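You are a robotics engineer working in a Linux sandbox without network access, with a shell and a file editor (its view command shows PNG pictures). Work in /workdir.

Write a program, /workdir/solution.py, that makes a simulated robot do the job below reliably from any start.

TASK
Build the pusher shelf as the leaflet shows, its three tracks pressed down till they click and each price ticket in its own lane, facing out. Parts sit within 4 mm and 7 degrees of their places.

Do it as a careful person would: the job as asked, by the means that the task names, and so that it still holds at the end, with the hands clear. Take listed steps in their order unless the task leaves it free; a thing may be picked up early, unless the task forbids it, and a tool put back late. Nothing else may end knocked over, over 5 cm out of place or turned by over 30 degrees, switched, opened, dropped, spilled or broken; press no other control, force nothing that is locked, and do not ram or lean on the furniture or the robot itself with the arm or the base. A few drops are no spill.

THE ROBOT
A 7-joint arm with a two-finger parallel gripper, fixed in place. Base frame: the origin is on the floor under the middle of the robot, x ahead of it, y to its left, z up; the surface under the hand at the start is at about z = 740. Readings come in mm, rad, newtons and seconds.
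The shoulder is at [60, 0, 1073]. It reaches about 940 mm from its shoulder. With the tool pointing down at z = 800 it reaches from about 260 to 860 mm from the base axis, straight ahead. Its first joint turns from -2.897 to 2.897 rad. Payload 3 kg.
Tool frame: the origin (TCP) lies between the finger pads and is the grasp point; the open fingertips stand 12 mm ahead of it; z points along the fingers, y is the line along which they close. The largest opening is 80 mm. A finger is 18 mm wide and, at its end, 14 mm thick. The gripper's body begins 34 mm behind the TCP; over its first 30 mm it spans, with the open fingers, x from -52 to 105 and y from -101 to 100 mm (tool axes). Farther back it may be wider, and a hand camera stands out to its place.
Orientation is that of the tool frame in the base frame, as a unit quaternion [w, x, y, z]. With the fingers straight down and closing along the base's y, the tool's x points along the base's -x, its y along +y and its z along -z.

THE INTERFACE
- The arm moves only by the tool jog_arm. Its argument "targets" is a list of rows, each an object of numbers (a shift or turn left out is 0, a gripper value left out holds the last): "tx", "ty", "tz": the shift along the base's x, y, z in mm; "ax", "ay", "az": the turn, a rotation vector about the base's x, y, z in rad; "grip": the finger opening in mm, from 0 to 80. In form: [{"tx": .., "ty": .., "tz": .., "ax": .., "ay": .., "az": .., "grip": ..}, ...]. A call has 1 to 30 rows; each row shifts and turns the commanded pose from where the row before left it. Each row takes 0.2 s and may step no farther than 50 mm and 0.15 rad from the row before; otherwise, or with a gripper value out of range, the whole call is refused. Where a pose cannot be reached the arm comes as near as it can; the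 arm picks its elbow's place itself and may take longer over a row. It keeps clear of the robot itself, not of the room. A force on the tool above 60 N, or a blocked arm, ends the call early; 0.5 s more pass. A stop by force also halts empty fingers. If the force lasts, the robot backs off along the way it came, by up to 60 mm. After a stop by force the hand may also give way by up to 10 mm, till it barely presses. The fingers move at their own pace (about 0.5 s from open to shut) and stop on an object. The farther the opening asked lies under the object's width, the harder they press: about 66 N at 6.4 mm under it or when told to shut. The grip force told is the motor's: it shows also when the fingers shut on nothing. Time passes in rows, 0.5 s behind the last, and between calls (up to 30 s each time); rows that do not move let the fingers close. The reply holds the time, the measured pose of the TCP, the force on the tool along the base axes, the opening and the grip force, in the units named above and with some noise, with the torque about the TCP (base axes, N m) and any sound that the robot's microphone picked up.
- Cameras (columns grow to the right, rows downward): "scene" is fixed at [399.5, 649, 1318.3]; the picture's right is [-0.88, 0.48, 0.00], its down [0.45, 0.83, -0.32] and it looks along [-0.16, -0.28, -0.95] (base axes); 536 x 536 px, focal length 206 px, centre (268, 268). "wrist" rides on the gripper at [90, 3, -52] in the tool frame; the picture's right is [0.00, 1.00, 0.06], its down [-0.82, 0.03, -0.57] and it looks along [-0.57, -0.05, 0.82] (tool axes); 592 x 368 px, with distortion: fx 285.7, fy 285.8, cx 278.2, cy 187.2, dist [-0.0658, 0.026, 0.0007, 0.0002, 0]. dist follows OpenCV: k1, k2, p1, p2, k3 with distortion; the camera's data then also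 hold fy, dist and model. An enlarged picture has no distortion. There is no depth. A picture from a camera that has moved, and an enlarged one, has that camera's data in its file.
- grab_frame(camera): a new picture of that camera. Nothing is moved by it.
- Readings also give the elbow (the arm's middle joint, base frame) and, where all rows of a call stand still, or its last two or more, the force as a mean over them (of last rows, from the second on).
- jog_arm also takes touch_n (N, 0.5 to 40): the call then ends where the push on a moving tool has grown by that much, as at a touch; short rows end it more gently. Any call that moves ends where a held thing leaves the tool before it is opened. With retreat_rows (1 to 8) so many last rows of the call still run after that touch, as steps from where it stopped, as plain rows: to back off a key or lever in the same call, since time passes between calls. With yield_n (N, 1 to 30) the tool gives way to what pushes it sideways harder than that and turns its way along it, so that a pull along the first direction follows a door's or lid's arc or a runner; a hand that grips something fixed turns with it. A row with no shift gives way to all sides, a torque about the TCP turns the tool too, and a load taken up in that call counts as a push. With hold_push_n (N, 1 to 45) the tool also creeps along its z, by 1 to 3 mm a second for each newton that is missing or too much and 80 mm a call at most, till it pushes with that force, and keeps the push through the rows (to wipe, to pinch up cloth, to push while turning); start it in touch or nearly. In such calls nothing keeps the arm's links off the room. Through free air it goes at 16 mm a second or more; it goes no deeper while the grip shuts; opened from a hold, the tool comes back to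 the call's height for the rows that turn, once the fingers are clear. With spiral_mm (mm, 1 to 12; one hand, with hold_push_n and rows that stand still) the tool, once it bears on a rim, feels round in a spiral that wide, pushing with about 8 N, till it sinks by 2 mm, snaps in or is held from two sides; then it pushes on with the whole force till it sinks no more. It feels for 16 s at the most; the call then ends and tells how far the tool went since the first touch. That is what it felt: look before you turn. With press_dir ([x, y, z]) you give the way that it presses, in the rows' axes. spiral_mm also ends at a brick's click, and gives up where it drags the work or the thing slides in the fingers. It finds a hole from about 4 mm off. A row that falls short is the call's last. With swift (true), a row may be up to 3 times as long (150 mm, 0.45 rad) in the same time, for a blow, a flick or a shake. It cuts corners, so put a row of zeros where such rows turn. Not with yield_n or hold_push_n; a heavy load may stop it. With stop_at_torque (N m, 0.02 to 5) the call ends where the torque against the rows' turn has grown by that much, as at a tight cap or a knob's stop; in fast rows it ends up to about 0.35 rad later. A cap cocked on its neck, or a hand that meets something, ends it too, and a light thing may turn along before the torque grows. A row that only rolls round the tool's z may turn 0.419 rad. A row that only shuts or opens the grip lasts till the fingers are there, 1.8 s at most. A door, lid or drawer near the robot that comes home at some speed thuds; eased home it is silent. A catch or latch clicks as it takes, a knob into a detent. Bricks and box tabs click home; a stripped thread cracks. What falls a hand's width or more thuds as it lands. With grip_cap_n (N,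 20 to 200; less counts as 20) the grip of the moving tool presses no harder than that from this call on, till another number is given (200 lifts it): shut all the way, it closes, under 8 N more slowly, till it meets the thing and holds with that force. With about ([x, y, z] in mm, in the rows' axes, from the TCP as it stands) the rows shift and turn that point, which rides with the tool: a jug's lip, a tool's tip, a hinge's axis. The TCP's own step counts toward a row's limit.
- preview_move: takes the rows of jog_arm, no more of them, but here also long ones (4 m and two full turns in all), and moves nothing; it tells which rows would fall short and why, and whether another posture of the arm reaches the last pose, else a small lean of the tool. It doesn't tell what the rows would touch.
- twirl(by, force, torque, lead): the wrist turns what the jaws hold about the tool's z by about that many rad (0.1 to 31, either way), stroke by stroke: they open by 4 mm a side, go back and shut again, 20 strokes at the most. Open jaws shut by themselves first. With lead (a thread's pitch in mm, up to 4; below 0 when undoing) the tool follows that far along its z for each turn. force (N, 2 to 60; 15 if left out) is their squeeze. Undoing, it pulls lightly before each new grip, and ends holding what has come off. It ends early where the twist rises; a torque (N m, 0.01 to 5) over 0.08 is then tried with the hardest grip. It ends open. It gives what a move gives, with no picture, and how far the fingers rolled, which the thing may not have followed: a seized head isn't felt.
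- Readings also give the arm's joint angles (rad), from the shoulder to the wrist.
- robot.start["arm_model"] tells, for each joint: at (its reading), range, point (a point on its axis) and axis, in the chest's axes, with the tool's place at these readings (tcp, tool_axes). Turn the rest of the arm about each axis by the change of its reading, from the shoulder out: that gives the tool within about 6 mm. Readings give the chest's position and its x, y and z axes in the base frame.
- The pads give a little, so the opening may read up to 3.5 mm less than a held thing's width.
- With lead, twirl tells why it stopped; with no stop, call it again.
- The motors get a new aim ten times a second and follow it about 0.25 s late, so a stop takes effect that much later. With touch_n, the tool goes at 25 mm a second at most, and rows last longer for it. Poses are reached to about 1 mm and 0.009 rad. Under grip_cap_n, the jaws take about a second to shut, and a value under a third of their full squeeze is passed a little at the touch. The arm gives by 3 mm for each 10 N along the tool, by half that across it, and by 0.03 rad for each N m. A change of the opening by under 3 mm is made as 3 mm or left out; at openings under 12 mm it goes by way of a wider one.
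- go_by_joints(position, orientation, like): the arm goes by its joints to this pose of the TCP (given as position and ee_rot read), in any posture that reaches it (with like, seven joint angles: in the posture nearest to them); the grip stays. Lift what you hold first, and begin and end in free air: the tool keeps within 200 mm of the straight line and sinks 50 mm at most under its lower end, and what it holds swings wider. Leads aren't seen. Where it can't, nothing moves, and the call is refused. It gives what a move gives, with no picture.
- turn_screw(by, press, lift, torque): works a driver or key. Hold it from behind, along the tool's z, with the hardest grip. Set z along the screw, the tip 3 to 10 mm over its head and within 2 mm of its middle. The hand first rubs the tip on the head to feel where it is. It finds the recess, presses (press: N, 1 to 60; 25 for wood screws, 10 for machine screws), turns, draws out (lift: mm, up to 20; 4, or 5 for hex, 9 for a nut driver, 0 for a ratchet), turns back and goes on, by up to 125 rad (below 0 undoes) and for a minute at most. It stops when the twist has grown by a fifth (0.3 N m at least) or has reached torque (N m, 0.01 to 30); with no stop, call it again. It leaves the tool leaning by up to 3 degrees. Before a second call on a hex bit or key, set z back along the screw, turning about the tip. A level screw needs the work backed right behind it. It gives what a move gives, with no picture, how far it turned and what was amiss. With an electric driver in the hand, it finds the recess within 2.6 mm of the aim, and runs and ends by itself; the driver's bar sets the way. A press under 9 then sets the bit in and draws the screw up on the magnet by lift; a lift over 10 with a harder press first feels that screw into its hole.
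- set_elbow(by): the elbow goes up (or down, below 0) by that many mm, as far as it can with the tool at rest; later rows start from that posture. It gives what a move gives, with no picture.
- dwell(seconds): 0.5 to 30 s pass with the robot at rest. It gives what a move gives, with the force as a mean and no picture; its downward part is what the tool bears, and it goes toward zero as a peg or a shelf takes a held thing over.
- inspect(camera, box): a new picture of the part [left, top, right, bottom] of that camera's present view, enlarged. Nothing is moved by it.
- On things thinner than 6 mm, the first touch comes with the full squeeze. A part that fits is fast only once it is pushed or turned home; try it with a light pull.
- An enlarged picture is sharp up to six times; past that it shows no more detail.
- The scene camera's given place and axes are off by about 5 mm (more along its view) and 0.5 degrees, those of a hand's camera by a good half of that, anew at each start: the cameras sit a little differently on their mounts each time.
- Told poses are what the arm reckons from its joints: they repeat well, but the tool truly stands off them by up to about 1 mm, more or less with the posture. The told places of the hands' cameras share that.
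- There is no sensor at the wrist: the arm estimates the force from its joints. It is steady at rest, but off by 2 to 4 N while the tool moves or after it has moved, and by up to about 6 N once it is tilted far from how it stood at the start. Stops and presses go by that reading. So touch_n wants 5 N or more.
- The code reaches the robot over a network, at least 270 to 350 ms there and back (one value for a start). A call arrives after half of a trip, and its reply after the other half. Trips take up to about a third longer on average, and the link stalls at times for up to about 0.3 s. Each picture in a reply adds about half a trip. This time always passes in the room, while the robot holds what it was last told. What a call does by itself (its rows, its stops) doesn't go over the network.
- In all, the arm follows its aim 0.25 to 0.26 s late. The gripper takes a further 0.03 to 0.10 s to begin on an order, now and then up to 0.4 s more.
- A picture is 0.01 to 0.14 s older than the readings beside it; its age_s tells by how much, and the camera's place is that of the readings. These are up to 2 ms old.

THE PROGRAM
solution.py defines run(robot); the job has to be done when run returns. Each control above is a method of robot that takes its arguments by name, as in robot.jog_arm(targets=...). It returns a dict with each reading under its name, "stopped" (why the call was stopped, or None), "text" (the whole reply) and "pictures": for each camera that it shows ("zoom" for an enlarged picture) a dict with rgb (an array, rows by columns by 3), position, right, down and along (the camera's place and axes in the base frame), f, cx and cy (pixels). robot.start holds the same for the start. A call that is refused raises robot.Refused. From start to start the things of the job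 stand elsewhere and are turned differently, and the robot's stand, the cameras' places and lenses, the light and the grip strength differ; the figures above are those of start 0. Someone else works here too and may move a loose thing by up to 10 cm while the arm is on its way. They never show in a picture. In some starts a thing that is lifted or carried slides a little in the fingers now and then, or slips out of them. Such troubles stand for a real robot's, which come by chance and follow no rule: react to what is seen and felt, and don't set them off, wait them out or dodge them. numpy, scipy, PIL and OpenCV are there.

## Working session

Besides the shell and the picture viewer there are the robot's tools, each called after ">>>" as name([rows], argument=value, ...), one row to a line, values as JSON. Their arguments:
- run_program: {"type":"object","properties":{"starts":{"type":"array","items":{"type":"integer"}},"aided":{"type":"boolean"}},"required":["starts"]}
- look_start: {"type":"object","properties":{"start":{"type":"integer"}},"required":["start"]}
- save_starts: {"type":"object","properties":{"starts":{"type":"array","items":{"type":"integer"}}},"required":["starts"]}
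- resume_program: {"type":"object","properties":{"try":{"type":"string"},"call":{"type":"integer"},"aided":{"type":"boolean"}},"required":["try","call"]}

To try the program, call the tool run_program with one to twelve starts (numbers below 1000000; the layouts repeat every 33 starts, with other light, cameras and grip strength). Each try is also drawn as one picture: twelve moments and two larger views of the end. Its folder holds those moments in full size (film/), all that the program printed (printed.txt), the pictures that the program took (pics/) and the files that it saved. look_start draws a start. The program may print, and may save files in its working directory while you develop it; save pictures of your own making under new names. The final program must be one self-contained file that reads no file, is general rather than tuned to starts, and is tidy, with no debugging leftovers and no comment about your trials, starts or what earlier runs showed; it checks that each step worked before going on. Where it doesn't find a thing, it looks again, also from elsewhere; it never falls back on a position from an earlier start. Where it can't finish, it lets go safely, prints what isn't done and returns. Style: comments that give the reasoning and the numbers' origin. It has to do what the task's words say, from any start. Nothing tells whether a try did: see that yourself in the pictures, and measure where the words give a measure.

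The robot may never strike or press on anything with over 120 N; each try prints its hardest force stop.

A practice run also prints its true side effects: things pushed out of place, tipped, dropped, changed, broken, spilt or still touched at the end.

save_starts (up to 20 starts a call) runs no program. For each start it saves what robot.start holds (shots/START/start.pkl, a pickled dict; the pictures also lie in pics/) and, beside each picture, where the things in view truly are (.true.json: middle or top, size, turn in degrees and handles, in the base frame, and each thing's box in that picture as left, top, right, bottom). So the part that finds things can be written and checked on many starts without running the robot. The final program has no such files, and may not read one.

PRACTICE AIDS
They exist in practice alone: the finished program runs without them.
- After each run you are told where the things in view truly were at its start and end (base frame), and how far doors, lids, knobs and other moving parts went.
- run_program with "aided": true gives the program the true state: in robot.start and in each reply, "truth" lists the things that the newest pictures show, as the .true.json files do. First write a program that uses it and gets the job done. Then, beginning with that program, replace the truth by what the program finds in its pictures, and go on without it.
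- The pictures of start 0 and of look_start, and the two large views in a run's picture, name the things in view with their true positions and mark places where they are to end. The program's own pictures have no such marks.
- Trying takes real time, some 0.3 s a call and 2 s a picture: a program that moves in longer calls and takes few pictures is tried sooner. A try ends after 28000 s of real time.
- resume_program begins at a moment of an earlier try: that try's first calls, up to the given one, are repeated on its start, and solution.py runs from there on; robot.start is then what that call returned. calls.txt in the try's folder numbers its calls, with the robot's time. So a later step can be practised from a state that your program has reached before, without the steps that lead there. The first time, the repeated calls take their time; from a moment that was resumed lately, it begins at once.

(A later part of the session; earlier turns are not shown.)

```bash
cd /workdir && cat src/h_look.py
```

```text
# ----------------------------------------------------------------------------
# Looking
# ----------------------------------------------------------------------------

class Missing(Trouble):
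    """A thing isn't near where it was thought to be."""


def ticket_colour(T, scale, views):
    """The colour that prevails along the ticket's top, above its print."""
    points = carry(T, scale * np.linspace((-25, 0, 32), (25, 0, 32), 15))
    seen = np.concatenate([view.colours_at(points) for view in views])
    return max(TICKET_COLOURS, key=lambda name: np.sum(seen == TICKET_COLOURS[name]))


def print_on_front(ticket, views, others):
    """How strongly (-1 to 1) the views say that the print is on the ticket's -y face.

    It covers half of the middle of its face; the other face is plain.
    """
    votes = [0.0]
    for view, side in itertools.product(views, (-1, 1)):
        face = list(itertools.product(range(-18, 19, 2), [4 * side], range(4, 29, 2)))
        squareness = unit(view.eye - ticket.centre) @ ticket.pose[:3, 1] * side
        seen = view.colours_at(carry(ticket.pose, ticket.shape.scale * np.array(face)), others)
        if squareness > 0.15 and len(seen) > len(face) / 2:
            printed = np.mean(seen != TICKET_COLOURS[ticket.colour]) > 0.2 and np.mean(seen == YELLOW) > 0.03
            votes.append(-side * squareness * (1 if printed else -1))
    return np.clip(sum(votes), -1, 1)


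class Scout:
    """Keeps the bench up to date, through the hand's camera."""

    def __init__(self, mover):
        self.mover, self.arm, self.bench = mover, mover.arm, mover.bench

    def outward(self, point):
        return unit((point - self.arm.shoulder) * (1, 1, 0))

    def beside_pan(self, degrees, farther):
        """A point on the table, so far round the shoulder from the pan and so much farther out."""
        middle = np.r_[self.bench.pan[:2, 3], self.bench.table]
        return carry(turn(Z, degrees, self.arm.shoulder), middle + farther * self.outward(middle))

    def look(self, target, distance, angles, radius=None):
        """Pictures of a point from each (yaw, tilt) that the arm can take, enlarged on so many mm round it.

        At a yaw of 0 the camera is on the robot's side; it looks straight down at a tilt of 28.
        """
        arm, views, out = self.arm, [], self.outward(target)
        ball = target + radius * unit(np.vstack([box(1, 1, 1), np.eye(3), -np.eye(3)])) if radius else None
        for yaw, tilt in angles:
            # Leaning back brings a far point within reach; more distance gets clear of what is tall.
            for more, lean in itertools.product((0, 70, 140), (0, 8, -8, 16, -16, 24, 32, 40)):
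                T = turn(np.cross(out, Z), lean, target) @ arm.viewpoint(target, distance + more, heading(out) + yaw, tilt)
                joints = arm.kinematics.solve(T)
                if joints is not None and T[2, 3] > self.bench.table + 160 and self.mover.in_free_air(joints):
                    with contextlib.suppress(Trouble):
                        self.mover.travel(T)
                        if arm.opening < 70:
                            arm.grip(80)
                        views.append(arm.picture(ball))
                    break
        if not views:
            raise Trouble("the camera can't get there")
        return views

    def find_pan(self, scene):
        """Find the pan, and with it the kit's scale, the table's height and the camera's true mount."""
        bench, height = self.bench, self.bench.pan[2, 3]
        hints = [guess_pan(scene, height)[1][:3, 3]] + [carry(turn(Z, bearing), (600, 0, height)) for bearing in (0, 40, -40, 80, -80)]
        for hint in hints:
            score, pan, scale = guess_pan(self.look(hint, 450, [(0, 20)])[0], height)
            debug("guess", score=score)  # DEBUG
            if score > 0.6:     # the pan correlates at 0.8 or so, other things at under 0.5
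                break
        else:
            raise Trouble("the pan wasn't found")
        views = []
        for distance, angles in ((400, [(-90, 0), (0, -15), (90, 0), (150, 15)]), (540, [(60, 15), (-30, 20)]), (270, [(-60, 10), (30, 15)])):
            views += self.look(pan[:3, 3], distance, angles, 190)
        bench.set_kit(*calibrate(views, pan, scale, self.arm.mount))

    def check_pan(self):
        """Measure the pan anew: it lies loose, and shifts under a push."""
        bench = self.bench
        # From over its middle lane, the rails show between the dividers.
        yaw = heading(bench.pan[:, 1]) - heading(self.outward(bench.pan[:3, 3]))
        views = self.look(bench.pan[:3, 3], 360, [(yaw, 5), (yaw + 45, 26)], 170)
        others = bench.bodies()[1:]
        fits = [fit(bench.pan_shape, bench.pan, views, (mm, mm, 0.2, 0.02, 0.02, mm / 3), others) for mm in (2, 10)]
        if best_fit(fits).quality < 0.4:
            guess = guess_pan(views[-1], bench.pan[2, 3])[1]
            fits.append(fit(bench.pan_shape, guess, views, (10, 10, 0.2, 0.02, 0.02, 3), others))
        best = best_fit(fits)
        debug("pan", q=best.quality, d=tw(bench.pan, best.pose)[[0, 1, 2, 5]])  # DEBUG
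        if best.quality > 0.4:
            bench.move_pan(pose((*best.pose[:2, 3], bench.pan[2, 3])) @ turn(Z, heading(best.pose[:, 0])))

    def find_leaflet(self):
        """It stands behind the pan, and has a scale of its own."""
        views = []
        for degrees, farther, tilt in ((0, 330, -30), (-20, 150, -5), (20, 150, -5), (-35, 300, -25), (35, 300, -25)):
            views += self.look(self.beside_pan(degrees, farther) + 125 * Z, 480, [(0, tilt)])
            if len(views) >= 3:
                search, found = Search(views, self.bench), []
                for scale in np.arange(0.92, 1.09, 0.02):
                    shape = Shape(SOLIDS["leaflet"], scale)
                    found += search.standing("leaflet", shape, np.array([2 * scale, shape.corners[:, 2].max()]), 1)
                debug("leaflet", c=[(f.evidence, f.clearness, f.shape.scale) for f in ranked(found)[:2]])  # DEBUG
                if found:
                    self.bench.fixtures["leaflet"] = [ranked(found)[0][:2]]
                    return
        raise Trouble("the leaflet wasn't found")

    def read_leaflet(self):
        """The tickets' colours from left to right: three bars at the foot of the panel "from above"."""
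        shape, T = self.bench.fixtures["leaflet"][0]
        patch = np.array(list(itertools.product(np.arange(-8, 8.1, 0.5), np.arange(-9, 9.1, 0.5), [0])))
        bars = carry(T @ SHEET, shape.scale * np.array([patch + (x, 24.5, 0) for x in (123, 150, 177.5)]))
        for distance, yaw in ((340, 0), (300, 30), (420, -30)):
            view = self.look(bars.mean((0, 1)), distance, [(yaw, -15)], 70)[0]
            rgb = sample(view.rgb, view.project(bars))
            # The paper tells the light's colour.
            rgb = rgb / np.percentile(view.rgb, 85, axis=(0, 1))
            tints = (rgb - rgb.mean(2, keepdims=True)).mean(1)
            scores = sorted((tints[range(3), order].sum(), order) for order in itertools.permutations(range(3)))
            debug("order", view=view, best=scores[-1], second=scores[-2][0])  # DEBUG
            if scores[-1][0] - scores[-2][0] > 0.01:
                return [list(TICKET_COLOURS)[channel] for channel in scores[-1][1]]
        raise Trouble("the leaflet couldn't be read")

    def find_fixtures(self, views):
        """Enter the rack and the holders, as far as they are still lacking."""
        bench, shapes = self.bench, self.bench.shapes
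        # The dividers hide much of the rack, and tell its ends apart; once they are gone, the ends are alike.
        full = Shape(SOLIDS["rack"] + [SOLIDS["divider"][0] + (x, 0, SEAT) for x in SLOTS["divider"][1]], bench.scale)
        for kind, looks, count in (("rack", (full, shapes["rack"]), 1), ("holder", (shapes["holder"],), 3)):
            while len(bench.fixtures[kind]) < count:
                search, heights = Search(views, bench), np.unique(shapes[kind].corners[:, 2])
                found = ranked([sighting for shape in looks for sighting in search.standing(kind, shape, heights, 4)])
                debug(kind, c=[(f.evidence, f.clearness) for f in found[:2]])  # DEBUG
                if not found:
                    break
                shape, T = found[0][:2]
                ways = [T] if shape is full else [T, T @ turn(Z, 180, shape.centre)]
                bench.fixtures[kind].append((shapes[kind], min(ways, key=lambda P: apart(P, bench.pan)[0])))

    def lacking(self, kind):
        return len(PLACES[kind]) - len(self.bench.of_kind(kind))

    def find_parts(self, views, middle, radius):
        """Enter the parts that are still lacking: first those in slots, then one by one those that lie about."""
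        def enter(kind, sightings):
            for shape, T, _, _ in sightings[:self.lacking(kind)]:
                self.bench.parts.append(Part(kind, shape, T, ticket_colour(T, shape.scale, views) if kind == "ticket" else ""))
            debug("found " + kind, c=[(f.evidence, f.clearness) for f in sightings])  # DEBUG
            return sightings

        kinds = "divider", "paddle", "ticket", "stop", "track"      # the tallest and the clearest first
        for kind in filter(self.lacking, kinds):
            # The holders are alike, so each of their slots goes to the kind that explains it best.
            search, rivals = Search(views, self.bench), [other for other in filter(self.lacking, kinds) if SLOTS[other] == SLOTS[kind]]
            found = ranked([sighting for rival in rivals for sighting in search.seated(rival)])
            enter(kind, [sighting for sighting in found if sighting.shape is self.bench.shapes[kind]])
        for kind in kinds:
            while self.lacking(kind) and enter(kind, Search(views, self.bench).anywhere(kind, middle, radius)[:1]):
                pass

    def take_stock(self):
        """Find the rack, the holders and all loose parts afresh."""
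        bench, views = self.bench, []
        for degrees, farther, yaw in ((-20, 60, 0), (-30, 0, -90), (-42, 20, 0), (5, 120, 0), (22, 60, 0), (28, 60, 90), (45, 140, 0), (42, 60, 90)):
            with contextlib.suppress(Trouble):
                views += self.look(self.beside_pan(degrees, farther), 490, [(yaw, 15)])
        bench.parts = [part for part in bench.parts if part.place is not None]
        bench.fixtures.update(rack=[], holder=[])
        self.find_fixtures(views)
        self.find_parts(views, bench.pan[:3, 3], WORK_RADIUS)
        # What is still lacking is hidden or faint: go over the table patch by patch, from nearer.
        for degrees, farther in itertools.product((20, -20, 0, 40, -40, 60, -60), (-90, 130)):
            if any(map(self.lacking, PLACES)) or not bench.fixtures["rack"]:
                with contextlib.suppress(Trouble):
                    spot = self.beside_pan(degrees, farther)
                    closer = self.look(spot, 380, [(0, 10), (110, 10), (-110, 10)])
                    self.find_fixtures(closer)
                    self.find_parts(closer, spot, 250)
        debug("stock", views=views, bodies=bench.bodies(), scale=100 * bench.scale, mount=tw(np.eye(4), self.arm.mount))  # DEBUG
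        if not bench.fixtures["rack"]:
            raise Trouble("the rack wasn't found")

    def hunt(self, part):
        """Find a part that has fallen or been moved, somewhere near where it was."""
        spot = np.r_[part.centre[:2], self.bench.table + 20]
        for distance, radius, angles in ((320, part.shape.radius + 70, [(0, 5), (110, 8), (-110, 8)]),
                                         (400, part.shape.radius + 170, [(55, 12), (0, 30), (-55, 12), (150, 10)])):
            views = self.look(spot, distance, angles, radius)
            search = Search(views, self.bench, part)
            found = ranked(search.seated(part.kind) + search.anywhere(part.kind, spot, radius + 30))
            debug("hunt", views=views, kind=part.kind, found=found, c=[(f.evidence, f.clearness) for f in found[:3]], spot=spot, radius=radius)  # DEBUG
            if found:
                return found[0].pose
        raise Missing("it is out of sight")

    def locate(self, part):
        """Measure a part's pose from close by, from either side of its longest extent."""
        bench, shape = self.bench, part.shape
        for _ in range(3):
            centre, seated = part.centre, bench.in_slot(part)
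            yaw = (heading(part.pose[:3, :3] @ SLOT_AXES[part.kind]) - heading(self.outward(centre)) + 90) % 180 - 90
            angles = [(yaw - off * np.copysign(1, yaw), 3) for off in (-45, 45, 150)]
            views = self.look(centre, 300, angles[:2] if seated else angles, shape.radius + (15 if seated else 30))
            search = Search(views, bench, part)
            found = search.near(part.kind, shape, leanings(part.kind, part.pose) + [part.pose @ turn(Z, 180)], shape.spread(2.5))
            if not seated:
                found = ranked(found + search.anywhere(part.kind, centre, shape.radius + 30))
            debug("locate", views=views, kind=part.kind, found=found, prior=part.pose, c=[(f.evidence, f.clearness) for f in found[:2]], d=found and carry(found[0].pose, shape.centre) - centre)  # DEBUG
            part.pose = found[0].pose if found else self.hunt(part)
            if found and norm(part.centre - centre) < 30:
                if part.kind == "ticket":
                    self.read_ticket(part, views)
                self.check_neighbours(part, views)
                return
        raise Missing("it can't be made out")

    def check_neighbours(self, part, views):
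        """A loose part beside it may have come to lean into the fingers' way."""
        for other in self.bench.parts:
            if other is not part and other.place is None and gap(other.body, part.body, 40) < 40:
                found = Search(views, self.bench, other).near(other.kind, other.shape, leanings(other.kind, other.pose), other.shape.spread(1.5))
                debug("neighbour", c=[(f.evidence, f.clearness) for f in found], d=found and tw(other.pose, found[0].pose))  # DEBUG
                if found:
                    other.pose = found[0].pose

    def read_ticket(self, ticket, views):
        """Read its colour, and turn its frame so that the print is on the -y face."""
        ticket.colour = ticket_colour(ticket.pose, ticket.shape.scale, views)
        vote = print_on_front(ticket, views, self.bench.bodies(ticket))
        if abs(vote) < 0.2:
            views = self.look(ticket.centre, 340, [(0, -15), (60, -15), (-60, -15)], 60)
            vote += print_on_front(ticket, views, self.bench.bodies(ticket))
        debug("ticket", colour=ticket.colour, vote=vote)  # DEBUG
        if vote < 0:
            ticket.pose = ticket.pose @ turn(Z, 180)
```

```bash
cd /workdir && cat src/f_plan.py src/b_models.py
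```

```text
# ----------------------------------------------------------------------------
# What is known to be on the table
# ----------------------------------------------------------------------------

class Part:
    def __init__(self, kind, shape, T, colour=""):
        self.kind, self.shape, self.pose = kind, shape, T
        self.colour = colour    # of a ticket
        self.place = None       # the number of its place on the pan, once it has been seen to sit there
        self.clicked = False
        self.tried = []         # the legs of its way so far
        self.dragged = []       # where it has lain before a drag, and where that was to take it

    @property
    def body(self):
        return self.shape, self.pose

    @property
    def centre(self):
        return carry(self.pose, self.shape.centre)

    def __str__(self):
        return f"{self.colour} {self.kind}".strip()


class Bench:
    def __init__(self, pan, scale):
        self.set_kit(pan, scale)
        self.parts = []
        self.fixtures = {"leaflet": [], "rack": [], "holder": []}
        self.homes = {kind: [] for kind in PLACES}     # how parts sat in the slots that they came in

    def set_kit(self, pan, scale):
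        self.pan, self.scale = pan, scale
        self.table = pan[2, 3] - scale * PAN_HEIGHT
        self.pan_shape = pan_shape(scale)
        self.shapes = {kind: Shape(solids, scale) for kind, solids in SOLIDS.items()}

    def of_kind(self, kind):
        return [part for part in self.parts if part.kind == kind]

    def on(self, T, x, y, z):
        """A frame within the pan or a fixture, given in the kit's measures."""
        return T @ pose(self.scale * np.array([x, y, z]))

    def place(self, kind, number):
        return self.on(self.pan, *PLACES[kind][number])

    def slots(self, kind):
        fixture, places = SLOTS[kind]
        return [self.on(T, x, 0, SEAT) for _, T in self.fixtures[fixture] for x in places]

    def in_slot(self, part):
        """Whether a part stands in a slot, be it one that it came in or one that it is meant for."""
        slots = self.slots(part.kind) + [self.place(part.kind, number) for number in range(len(PLACES[part.kind]))]
        return angle(part.pose[:3, 2], Z) < LEAN + 3 and min(apart(part.pose, T)[0] for T in slots) < 6

    def move_pan(self, T):
        for part in self.parts:
            if part.place is not None:
                part.pose = T @ inv(self.pan) @ part.pose
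        self.pan = T

    def bodies(self, but=None):
        return [(self.pan_shape, self.pan), *itertools.chain(*self.fixtures.values()),
                *(part.body for part in self.parts if part is not but)]

    def room(self, body, but=None, enough=30.0):
        """How far a body is from the table and from all that stands on it."""
        enough = min(enough, carry(body[1], body[0].corners)[:, 2].min() - self.table)
        for other in self.bodies(but):
            if enough > -4:
                enough = gap(body, other, enough)
        return enough


# ----------------------------------------------------------------------------
# Grasps, and planning how a part gets to its place
# ----------------------------------------------------------------------------

PAD = 3.0       # the middle of the pads lies so far ahead of the TCP


class Grasp:
    """A tool pose in a part's frame, the width held there, how far the pads reach over the part, and its cost."""

    def __init__(self, T, width, depth, cost=0.0):
        self.pose, self.width, self.depth, self.cost = T, width, depth, cost

    @property
    def opening(self):
        """4 mm of play each side; under 12 mm the jaws would go by way of a wider opening."""
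        return min(max(self.width + 8, 14), 80)


@functools.lru_cache(None)
def grasps_for(kind, scale):
    """All ways to hold a part.

    The tool may lean about the line along which it closes without tilting the
    part. That extends its reach, and turns a part that lies on its side upright:
    it leans 45 degrees one way to take it, and 45 the other way to set it down.
    """
    grasps = []

    def add(on_face, pointing, closing, width, depth, cost, leans=(12, 24, 36, 45, 54)):
        """Come in through a face of the part, till the pads' foremost corner is `depth` past it."""
        for lean, side in itertools.product([0, *leans, *np.negative(leans)], (1, -1)):
            corner = 9 * (abs(np.cos(np.radians(lean))) + abs(np.sin(np.radians(lean))))
            pad = scale * np.array(on_face, float) + (depth - corner) * pointing
            y, z = side * closing, turn(closing, lean)[:3, :3] @ pointing
            # The pads' rounded corners squeeze a thin edge out.
            risk = abs(lean) * max(8 - depth, 0) / 15
            grasps.append(Grasp(pose(pad - PAD * z, np.column_stack([np.cross(y, z), y, z])), scale * width, depth, cost + risk))

    top = SOLIDS[kind][0][:, 2].max()
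    if kind == "track":
        for y in (0, 20, -20, 40, -40, -60, -85):
            # Between the rails the fingertips can reach below the bar, over a rail they can't.
            add((0, y, top), -Z, X, 28, scale * top + 4, abs(y) / 50)
            add((0, y, top), -Z, X, 28, scale * top - 2, abs(y) / 50 + 1)
        add((0, SOCKET_Y, SOCKET_TOP), -Z, X, 28, 19, 1.5)
        # Only the socket and the pegs can be held along the track, as it takes to roll it over.
        for x in (0, 6, -6):
            add((x, SOCKET_Y, SOCKET_TOP), -Z, Y, 19.2, scale * (SOCKET_TOP - BAR_TOP) - 1.5, 2 + abs(x) / 20,
                (10, 20, 30, 38, 45, 52, 60, 75, 90))
        for side in (1, -1):
            add((0, 75 * side, -TAB), Z, Y, 24, scale * TAB - 1.5, 2)
            add((0, 30 * side, 0), Z, X, 28, scale * top, 1)
            for y in (0, 42, -45):
                add((14 * side, y, top / 2), -side * X, Z, top, 19, abs(y) / 50)
                add((14 * side, y, top / 2), -side * X, Z, top, 13, abs(y) / 50 + 1)
            add((14 * side, -75, (top - TAB) / 2), -side * X, Z, top + TAB, 21, 2)
            add((14 * side, 73, (SOCKET_TOP - TAB) / 2), -side * X, Z, SOCKET_TOP + TAB, 21, 2)
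    elif kind == "divider":
        # Its top falls by 0.21 to the rear, so its weight acts 10 mm ahead of its middle.
        for y in (-10, -35, 15, -60, 40, -85, 85):
            add((0, y, min(top, top - 0.21 * (y + 60))), -Z, X, 4, 21, abs(y + 10) / 30)
        add((0, 30, 0), Z, X, 4, 19, 2)
        # Lying flat it can only be taken from edge to edge, where it is low enough for the jaws.
        for y, side, depth in itertools.product((-20, 15, 45, 75), (1, -1), (4 * scale - 1, 11)):
            low, high = -TAB * (y == 75), top - 0.21 * (y + 55)
            add((2 * side, y, (low + high) / 2), -side * X, unit(Z + 0.1 * Y), high - low, depth, 3 - depth / 8 + abs(y - 15) / 50,
                (12, 24, 30, 36, 45, 54) if depth == 11 else (12,))
        # Where the hand has no room across it, a tab serves to lift it clear.
        for y, side in itertools.product((75, -75), (1, -1)):
            add((2 * side, y, -11.5), -side * X, Y, 24, 4 * scale - 1, 5, (12,))
    else:
        width, thickness, _ = np.ptp(SOLIDS[kind][0], axis=0)
        # Held by its narrow sides, under the rounded corners, a plate faces the hand's camera.
        add((0, 0, top), -Z, X, width, {"paddle": 28, "stop": 25, "ticket": 20}[kind], 0)
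        add((0, 0, top), -Z, Y, thickness, 16, 3)
        add((0, 0, 0), Z, X, width, 18, 2)
        for side in (1, -1):
            # Over a flat top the hand can lean by 31 degrees to its camera's side, and by 49 to the other.
            for depth, z in itertools.product(scale * thickness + np.array([-1, 8]), (0.2 * top, 0.5 * top, 0.72 * top)):
                add((0, side * thickness / 2, z), -side * Y, X, width, depth, 2.5 - depth / 8 + abs(z / top - 0.6), (12, 23, 29, 41, 45, 48, 55))
            for x in (0, 12, -12):
                add((x, side * thickness / 2, (top - TAB) / 2), -side * Y, Z, top + TAB, scale * thickness - 1, 3, (12, 24))
            add((side * width / 2, 0, top / 2), -side * X, Y, thickness, 18, 3)
            add((side * width / 2, 0, (top - TAB) / 2), -side * X, Z, top + TAB, 32, 3)
    return [grasp for grasp in grasps if grasp.width < 76]


# A pose in which a part can be put down: its cost, and whether it goes into a slot there.
Station = collections.namedtuple("Station", "pose cost slotted")
# One move of a part: the grasp, the tool's pose and opening to take it, and where it goes.
Leg = collections.namedtuple("Leg", "grasp tool opening station")


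def laid(shape, T, point):
    """The pose with T's axes that has the shape's centre over the point, and its lowest corner level with it."""
    x, y, _ = carry(T, shape.centre)
    return pose(point - np.array([x, y, carry(T, shape.corners)[:, 2].min()])) @ T


def levelled(tool, share):
    """The tool pose with that share of the tilt of its closing line taken out, and the angle of that."""
    degrees = share * (90 - angle(tool[:3, 1], Z))
    return turn(np.cross(Z, tool[:3, 1]), degrees, carry(tool, PAD * Z)) @ tool, abs(degrees)


class Planner:
    LEG_COST = 6.0      # as much as leaning the tool by 52 degrees at both ends
    MOST_TILT = 68.0    # beyond this the wrist is too near the table

    def __init__(self, arm, bench):
        self.arm, self.bench = arm, bench

    def arm_room(self, joints, but=None):
        """How far the wrist and forearm, taken as balls of 55 mm, are from everything."""
        tool, points, axes = self.arm.kinematics.forward(joints)
        elbow, wrist = points[3], points[5]
        balls = np.array([carry(tool, -207 * Z), wrist + 60 * axes[5], wrist - 60 * axes[5], *np.linspace(wrist, elbow, 6)])
        rooms = [shape.distance(carry(inv(T), balls)).min() for shape, T in self.bench.bodies(but)]
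        return min(*rooms, balls[:, 2].min() - self.bench.table) - 55

    def strain(self, part, T, tool, opening):
        """What it costs to have the hand round the part at pose T; infinite where it can't be.

        Nothing on the table overhangs, so where the hand has room it can also
        come straight down and go straight up.
        """
        kinematics = self.arm.kinematics
        finger_room = self.bench.room((fingers(round(opening)), shift(z=1.5) @ tool), part, 5)     # the last of the way is felt
        if finger_room < 0.3 or gap((self.arm.hand, tool), (part.shape, T), 3) < 2:
            return np.inf
        hand_room = self.bench.room((self.arm.hand, tool), part, 12)
        joints = kinematics.solve(tool) if hand_room > 2.5 else None
        if joints is None or self.arm_room(joints, part) < 8 or kinematics.solve(shift(z=70) @ tool, joints) is None:
            return np.inf
        # Rows don't lead the arm into a posture with its shoulder or its forearm twisted far round.
        wrung = max(abs(joints[2]) - 0.5, 0) + max(abs(joints[4]) - 1.5, 0)
        slack = min((joints - kinematics.low).min(), (kinematics.high - joints).min())
        return (5 - finger_room) / 4 + (12 - hand_room) / 4 + 8 * max(0, 0.25 - slack) + 20 * wrung

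    def stands(self):
        """Poses of a divider on its tall end, leaning on a fitted part.

        Only there are its faces and its edges both upright, so only there can
        the grasp change from the one to the other.
        """
        bench, lean = self.bench, 8     # steep enough not to slide, slanted enough not to topple
        props = [(bench.on(part.pose, aside, 0, BAR_TOP - SOCKET_TOP) @ turn(Z, yaw), 5, 72)
                 for part in bench.of_kind("paddle") if part.place is not None for yaw in (0, 180) for aside in (0, 7, -7)]
        props += [(bench.on(part.pose, 0, -75, 0) @ turn(Z, yaw), 2, 80)
                  for part in bench.of_kind("divider") if part.place is not None for yaw in (90, -90)]
        for (T, half, height), facing in itertools.product(props, (90, -90)):
            foot = bench.on(T, 0, -half - 3 - height * np.tan(np.radians(lean)), 0.3)
            if abs(carry(inv(bench.pan), foot[:3, 3])[0]) < bench.scale * DIVIDER_LINES[-1]:
                yield bench.on(foot @ turn(X, -lean) @ turn(Z, facing) @ turn(X, 90), 0, 105, -33)

    def rests(self, part):
        """Stations at which a part can be put down, to take it anew."""
        bench, shape, kind = self.bench, part.shape, part.kind
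        lies = {"track": [turn(Y, 90), turn(Y, -90), turn(Y, 0), turn(X, 4) @ turn(Y, 180)],
                "divider": [turn(Y, 90), turn(Y, -90)]}.get(kind, [turn(X, 90), turn(X, -90)])
        rack, supports = bench.fixtures["rack"][0][1], []
        if kind in ("track", "divider"):
            # They bridge both rails; pegs stand on the flats between the slots.
            supports += [bench.on(rack, x, 0, SEAT) for x in (182, 238)]
            supports += [bench.on(bench.pan, x, MIDWAY, 0) for x in (-107, -61, -23, 23, 61, 107) if kind == "track"]
            yaws = (0, 180, 25, -25, 155, -155)
        else:
            # Plates lie on a single rail or bar, where the fingers reach past them.
            supports += [bench.on(rack, x, y, SEAT) for x in (50, 150, 250) for y in (-75, 75)]
            supports += [bench.on(track.pose, 0, -40, BAR_TOP) for track in bench.of_kind("track") if kind == "paddle"]
            yaws = range(0, 360, 30)
        stations = [Station(laid(shape, T @ turn(Z, yaw) @ lie, T[:3, 3]), 1, False)
                    for T in supports for yaw in yaws for lie in lies if yaw % 180 == 0 or abs(lie[2, 2]) < 0.5]
        stations += [Station(T @ turn(Z, yaw), 0.5, True) for T in bench.homes[kind] for yaw in (0, 180)]
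        if kind == "divider":
            stations += [Station(T, 3, False) for T in self.stands()]
        return stations

    def is_free(self, part, station):
        """Whether the part has room there; on a flat top it needs some to spare."""
        if station.slotted:
            return self.bench.room((part.shape.bare, shift(z=3) @ station.pose), part, 1) > -1
        on_end = part.kind == "divider" and station.pose[2, 1] > 0.5
        return self.bench.room((part.shape, shift(z=7) @ station.pose), part, 6) > (0.5 if on_end else 5)

    def next_leg(self, part, goals):
        """The first leg of the part's cheapest way to one of the goals, or None.

        A table holds what it costs to have the hand at each station with each
        grasp. It starts from hopeful guesses, and only the entries on the way
        that looks cheapest are worked out, until that way stands.
        """
        grasps = grasps_for(part.kind, self.bench.scale)
        # The first rows are the part where it is. If it leans, the jaws may also come
        # in more level and wider open, and right it as they shut.
        shares = (0, 0.5, 1)
        stations = [Station(part.pose, 0, False)] * len(shares) + goals + self.rests(part)
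        first_goal, first_rest = len(shares), len(shares) + len(goals)
        tools = np.array([station.pose for station in stations])[:, None] @ [grasp.pose for grasp in grasps]
        askew = np.zeros(tools.shape[:2])
        for (row, share), column in itertools.product(enumerate(shares), range(len(grasps))):
            tools[row, column], askew[row, column] = levelled(tools[row, column], share)
        openings = [grasp.opening for grasp in grasps] + 30 * np.tan(np.radians(np.minimum(askew, 80)))
        tilts = np.degrees(np.arccos(np.clip(-tools[..., 2, 2], -1, 1)))
        lowest = (tools[..., 2, :3] @ self.arm.hand.corners.T).min(-1) + tools[..., 2, 3]
        costs = (tilts / 30) ** 2 + 3 * (askew > 1) + askew / 8
        costs[(tilts > self.MOST_TILT) | (askew > 52) | (openings > 80) | (lowest < self.bench.table + 2)] = np.inf
        grasp_costs = self.LEG_COST + np.array([grasp.cost for grasp in grasps])
        station_costs = np.array([station.cost for station in stations], float)
        # What has been tried before and led here is less likely to work than it seemed.
        for leg in part.tried:
            costs[:first_goal] += 3 * (norm(tools[:first_goal, :, :3, 3] - leg.tool[:3, 3]) < 6) * (
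                abs(tools[:first_goal, :, :3, 1] @ leg.tool[:3, 1]) > 0.9) * (tools[:first_goal, :, :3, 2] @ leg.tool[:3, 2] > 0.99)
            station_costs[first_rest:] += [2 * (max(apart(leg.station.pose, rest.pose)) < 10) for rest in stations[first_rest:]]
        checked = np.zeros(costs.shape, bool)
        while True:
            way = cheapest_way(costs, grasp_costs, station_costs, first_goal, first_rest)
            if not way:
                return None
            unchecked = [entry for entry in way if not checked[entry]]
            if not unchecked:
                self.way = [(r, stations[r], grasps[c], tools[r, c], costs[r, c]) for r, c in way]  # DEBUG
                return Leg(grasps[way[0][1]], tools[way[0]], openings[way[0]], stations[way[1][0]])
            for row, column in sorted(unchecked):
                if row >= first_goal and not checked[row].any() and not self.is_free(part, stations[row]):
                    costs[row] = np.inf
                    break
                checked[row, column] = True
                costs[row, column] += self.strain(part, stations[row].pose, tools[row, column], openings[row, column])
                if costs[row, column] == np.inf:
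                    break

    def drags(self, part):
        """(cost, way) for the level ways along which a part can slide to where the jaws get round it."""
        bench, shape = self.bench, part.shape
        # The table is known to reach as far as the things on it stand.
        edges = ConvexHull(np.vstack([carry(T, other.corners)[:, :2] for other, T in bench.bodies(part)] + [part.centre[:2]])).equations
        face = max([*part.pose[:3, :3].T, *-part.pose[:3, :3].T], key=lambda axis: axis[2])
        flat = turn(np.cross(face, Z), angle(face, Z)) @ part.pose
        lengthwise = heading(part.pose[:3, :3] @ SLOT_AXES[part.kind])
        for degrees in range(0, 360, 30):
            for length in range(10, 131, 10):
                way = length * turn(Z, lengthwise + degrees)[:3, 0]
                T, (x, y, _) = pose(way) @ part.pose, part.centre + way
                if bench.room((shape, shift(z=2.5) @ T), part, 0) < -1 or max(edges @ (x, y, 1)) > 25:
                    break
                if length in (20, 50, 90, 130):
                    fallen = laid(shape, flat, (x, y, bench.table))
                    T = fallen if bench.room((shape, shift(z=1) @ fallen), part, 0) > -0.5 else T
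                    grasps = (grasp for grasp in grasps_for(part.kind, bench.scale) if angle((T @ grasp.pose)[:3, 2], -Z) < 28)
                    strains = (self.strain(part, T, T @ grasp.pose, min(grasp.opening + 8, 84)) for grasp in grasps)
                    # The more grasps there are, the less it matters how it comes to lie.
                    count = len(list(itertools.islice(filter(np.isfinite, strains), 8)))
                    if count:
                        yield length / 30 + 4 / count + 4 * sum(norm(part.centre + way - spot) < 20 for spot in part.dragged), way

    def next_drag(self, part):
        """The pose of the shut fingers on a part that can't be grasped, and the way to draw it; or None."""
        tools = []
        for along in (0, 0.4, -0.4):
            spot = carry(part.pose, part.shape.centre + along * part.shape.radius * SLOT_AXES[part.kind])
            for yaw, lean in itertools.product(range(0, 360, 30), (0, 18, -18, -35)):
                tool = pose(spot) @ turn(Z, heading(self.bench.pan[:, 0]) + yaw) @ turn(Y, -lean) @ shift(z=12) @ DOWN
                while gap((fingers(0), tool), part.body, 1) < 0:
                    tool = shift(z=1.5) @ tool
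                if (strain := self.strain(part, part.pose, tool, 0)) < np.inf:
                    tools.append((strain + 4 * abs(along) + abs(lean) / 15, tool))
        tools.sort(key=lambda entry: entry[0])
        for _, way in sorted(self.drags(part) if tools else [], key=lambda entry: entry[0]):
            for _, tool in tools:
                steps = map(pose, np.linspace(way, 0 * way, int(norm(way) / 15), endpoint=False))
                if all(self.strain(part, step @ part.pose, step @ tool, 0) < np.inf for step in steps):
                    return tool, way
        return None


def cheapest_way(costs, grasp_costs, station_costs, first_goal, first_rest):
    """The (station, grasp) entries at which a part is taken and put down in turn, in four legs at most."""
    to_go = np.full(len(costs), np.inf)
    to_go[first_goal:first_rest] = station_costs[first_goal:first_rest]
    steps = []
    for _ in range(4):
        putting = costs + to_go[:, None]
        taking = costs + putting.min(0) + grasp_costs
        to_go[first_rest:] = taking[first_rest:].min(1) + station_costs[first_rest:]
        steps.append((taking, putting))
    row, way = taking[:first_goal].min(1).argmin(), []
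    while taking[row].min() < np.inf and not first_goal <= row < first_rest:
        taking, putting = steps.pop()
        column = taking[row].argmin()
        way += [(row, column), (putting[:, column].argmin(), column)]
        row = way[-1][0]
    return way
# ----------------------------------------------------------------------------
# The kit, measured by triangulation in enlarged pictures. Its parts share one
# scale, which differs by some percent from kit to kit and is read off the pan.
# Each part's frame lies as the pan's does once the part is in place: x to the
# right, y to the rear, z up from the shoulder on which it sits.
# ----------------------------------------------------------------------------

LANES = (-84.0, 0.0, 84.0)
DIVIDER_LINES = (-126.0, -42.0, 42.0, 126.0)
FRONT_RAIL, REAR_RAIL, STOP_RAIL, TICKET_RAIL = -54.0, 96.0, -97.0, -125.0
RAIL_HALF_WIDTHS = {FRONT_RAIL: 18.1, REAR_RAIL: 18.1, STOP_RAIL: 8.3, TICKET_RAIL: 8.0}
PAN_HALF_WIDTH, PAN_HEIGHT, RAIL_HEIGHT = 136.7, 24.4, 11.3
SEAT = 20.4             # of a part's shoulder over the table, in the rack or in a holder
CHAMFER = 2.0           # of every slot: the aim has to be better than this
TAB = 11.5              # how far a tab or peg goes into its slot
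SOCKET_Y, BAR_TOP, SOCKET_TOP = 70.0, 12.0, 24.0
SHEET = shift(z=2) @ turn(X, 60)    # the leaflet's face, from the middle of its lower edge

SOLIDS = {
    "track": [box(14, 100, (0, BAR_TOP)), box(14, (60.4, 79.6), (BAR_TOP, SOCKET_TOP)),
              box(7, (63, 87), (-TAB, 0)), box(7, (-87, -63), (-TAB, 0))],
    "paddle": [rounded_plate(26, 0, 60, 11, 5), box(9, 2.5, (-TAB, 0))],
    "divider": [carry(turn(Z, -90), plate(arc(90, 65, 15, 0, 90) + [(59.5, 80)] + arc(-98, 39.1, 7, 102, 180)
                                          + [(-105, 0), (105, 0)], 2)),
                box(2, (63, 87), (-TAB, 0)), box(2, (-87, -63), (-TAB, 0))],
    "stop": [rounded_plate(30, 0, 50, 7.5, 2.5), box(20, 2.5, (-TAB, 0))],
    "ticket": [box(29, 4, (0, 34)), box(15, 2.5, (-TAB, 0))],
    # These stand on the table, at z = 0. The rack has its first slot at x = 0.
    "rack": [box((-14, 283), 99.5, (0, 8.5)), box((-14, 283), (57, 93), (8.5, SEAT)), box((-14, 283), (-93, -57), (8.5, SEAT))],
    "holder": [box(135.5, 25.5, (0, 16.5))],
    "leaflet": [carry(SHEET, box(210, (0, 300), (-2, 0)))],
}
# Where the parts sit in the rack and in the holders, as they come.
SLOTS = {"divider": ("rack", (0, 35, 70, 105)), "track": ("rack", (155, 210, 265)),
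         **dict.fromkeys(("paddle", "stop", "ticket"), ("holder", (-88.2, 0, 88.2)))}
# The way that a part's slots run. Those of the rack and the holders let it lean about that by so many degrees.
SLOT_AXES = {"track": Y, "divider": Y, "paddle": X, "stop": X, "ticket": X}
LEAN = 11.0

BLACK, PALE, RED, GREEN, BLUE, YELLOW = 1, 2, 4, 8, 16, 32
TICKET_COLOURS = {"red": RED, "green": GREEN, "blue": BLUE}
# Points of a thing, the colours that may show there, from which side if that matters, and the share that lies bare.
Paint = collections.namedtuple("Paint", "points colours side bare", defaults=(0 * Z, 1))
PAINTS = {
    "track": [Paint(box(6, (-85, 40), (5, 7)), PALE | BLACK), Paint(box(8, (66, 74), (20, 22)), BLACK, Z)],
    "paddle": [Paint(box(19, 1, (8, 52)), RED)],
    "divider": [Paint(box(0, 85, (8, 35)), PALE)],
    "stop": [Paint(box(22, 1, (8, 42)), PALE | BLUE)],
    "ticket": [Paint(box(25, 1, (5, 31)), RED | GREEN | BLUE | YELLOW)],
    "rack": [Paint(np.array(list(itertools.product(range(130, 275, 16), (-75, 75), [SEAT]))), BLUE, bare=0.4)],
    "holder": [Paint(box(44, 20, (15, 16)), PALE | BLACK)],
    "leaflet": [Paint(carry(SHEET, box(205, (20, 290), 0)), PALE)],
}

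# Where the leaflet has each kind of part on the pan, in the order of its steps.
MIDWAY = (FRONT_RAIL + REAR_RAIL) / 2
PLACES = {
    "track": [(x, MIDWAY, 0) for x in LANES],
    "paddle": [(x, MIDWAY + SOCKET_Y, SOCKET_TOP) for x in LANES],
    "divider": [(x, MIDWAY, 0) for x in DIVIDER_LINES],
    "stop": [(x, STOP_RAIL, 0) for x in LANES],
    "ticket": [(x, TICKET_RAIL, 0) for x in LANES],
}


def pan_shape(scale):
    """The pan, with the borders of its white rails and black slots as its edges."""
    slots = [(x, y, 7.2, 12.3) for x in LANES for y in (FRONT_RAIL, REAR_RAIL)]
    slots += [(x, y, 2.1, 12.3) for x in DIVIDER_LINES for y in (FRONT_RAIL, REAR_RAIL)]
    slots += [(x, STOP_RAIL, 20.2, 2.7) for x in LANES]
    marks = []
    for x, y, half_x, half_y in slots:
        for out, side in ((half_x * X, half_y * Y), (half_y * Y, half_x * X)):
            for way in (out, -out):
                middle = way + (x, y, -CHAMFER)
                marks.append((middle - side, middle + side, unit(Z - 1.2 * unit(way)), -unit(way)))
    for y, way in itertools.product((FRONT_RAIL, REAR_RAIL, STOP_RAIL), (-1, 1)):
        side, end = y + way * RAIL_HALF_WIDTHS[y], way * PAN_HALF_WIDTH
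        marks += [((-130, side, 0), (130, side, 0), -way * Y, way * Y),
                  ((-130, side, -RAIL_HEIGHT), (130, side, -RAIL_HEIGHT), unit(way * Y - 0.35 * Z), way * Y),
                  ((end, y - 7, 0), (end, y + 7, 0), -way * X, way * X)]
    solids = [box(PAN_HALF_WIDTH, 133, (-PAN_HEIGHT, -RAIL_HEIGHT))]
    solids += [box(PAN_HALF_WIDTH, (y - half, y + half), (-RAIL_HEIGHT, 0)) for y, half in RAIL_HALF_WIDTHS.items()]
    return Shape(solids, scale, marks, piece=26)
```

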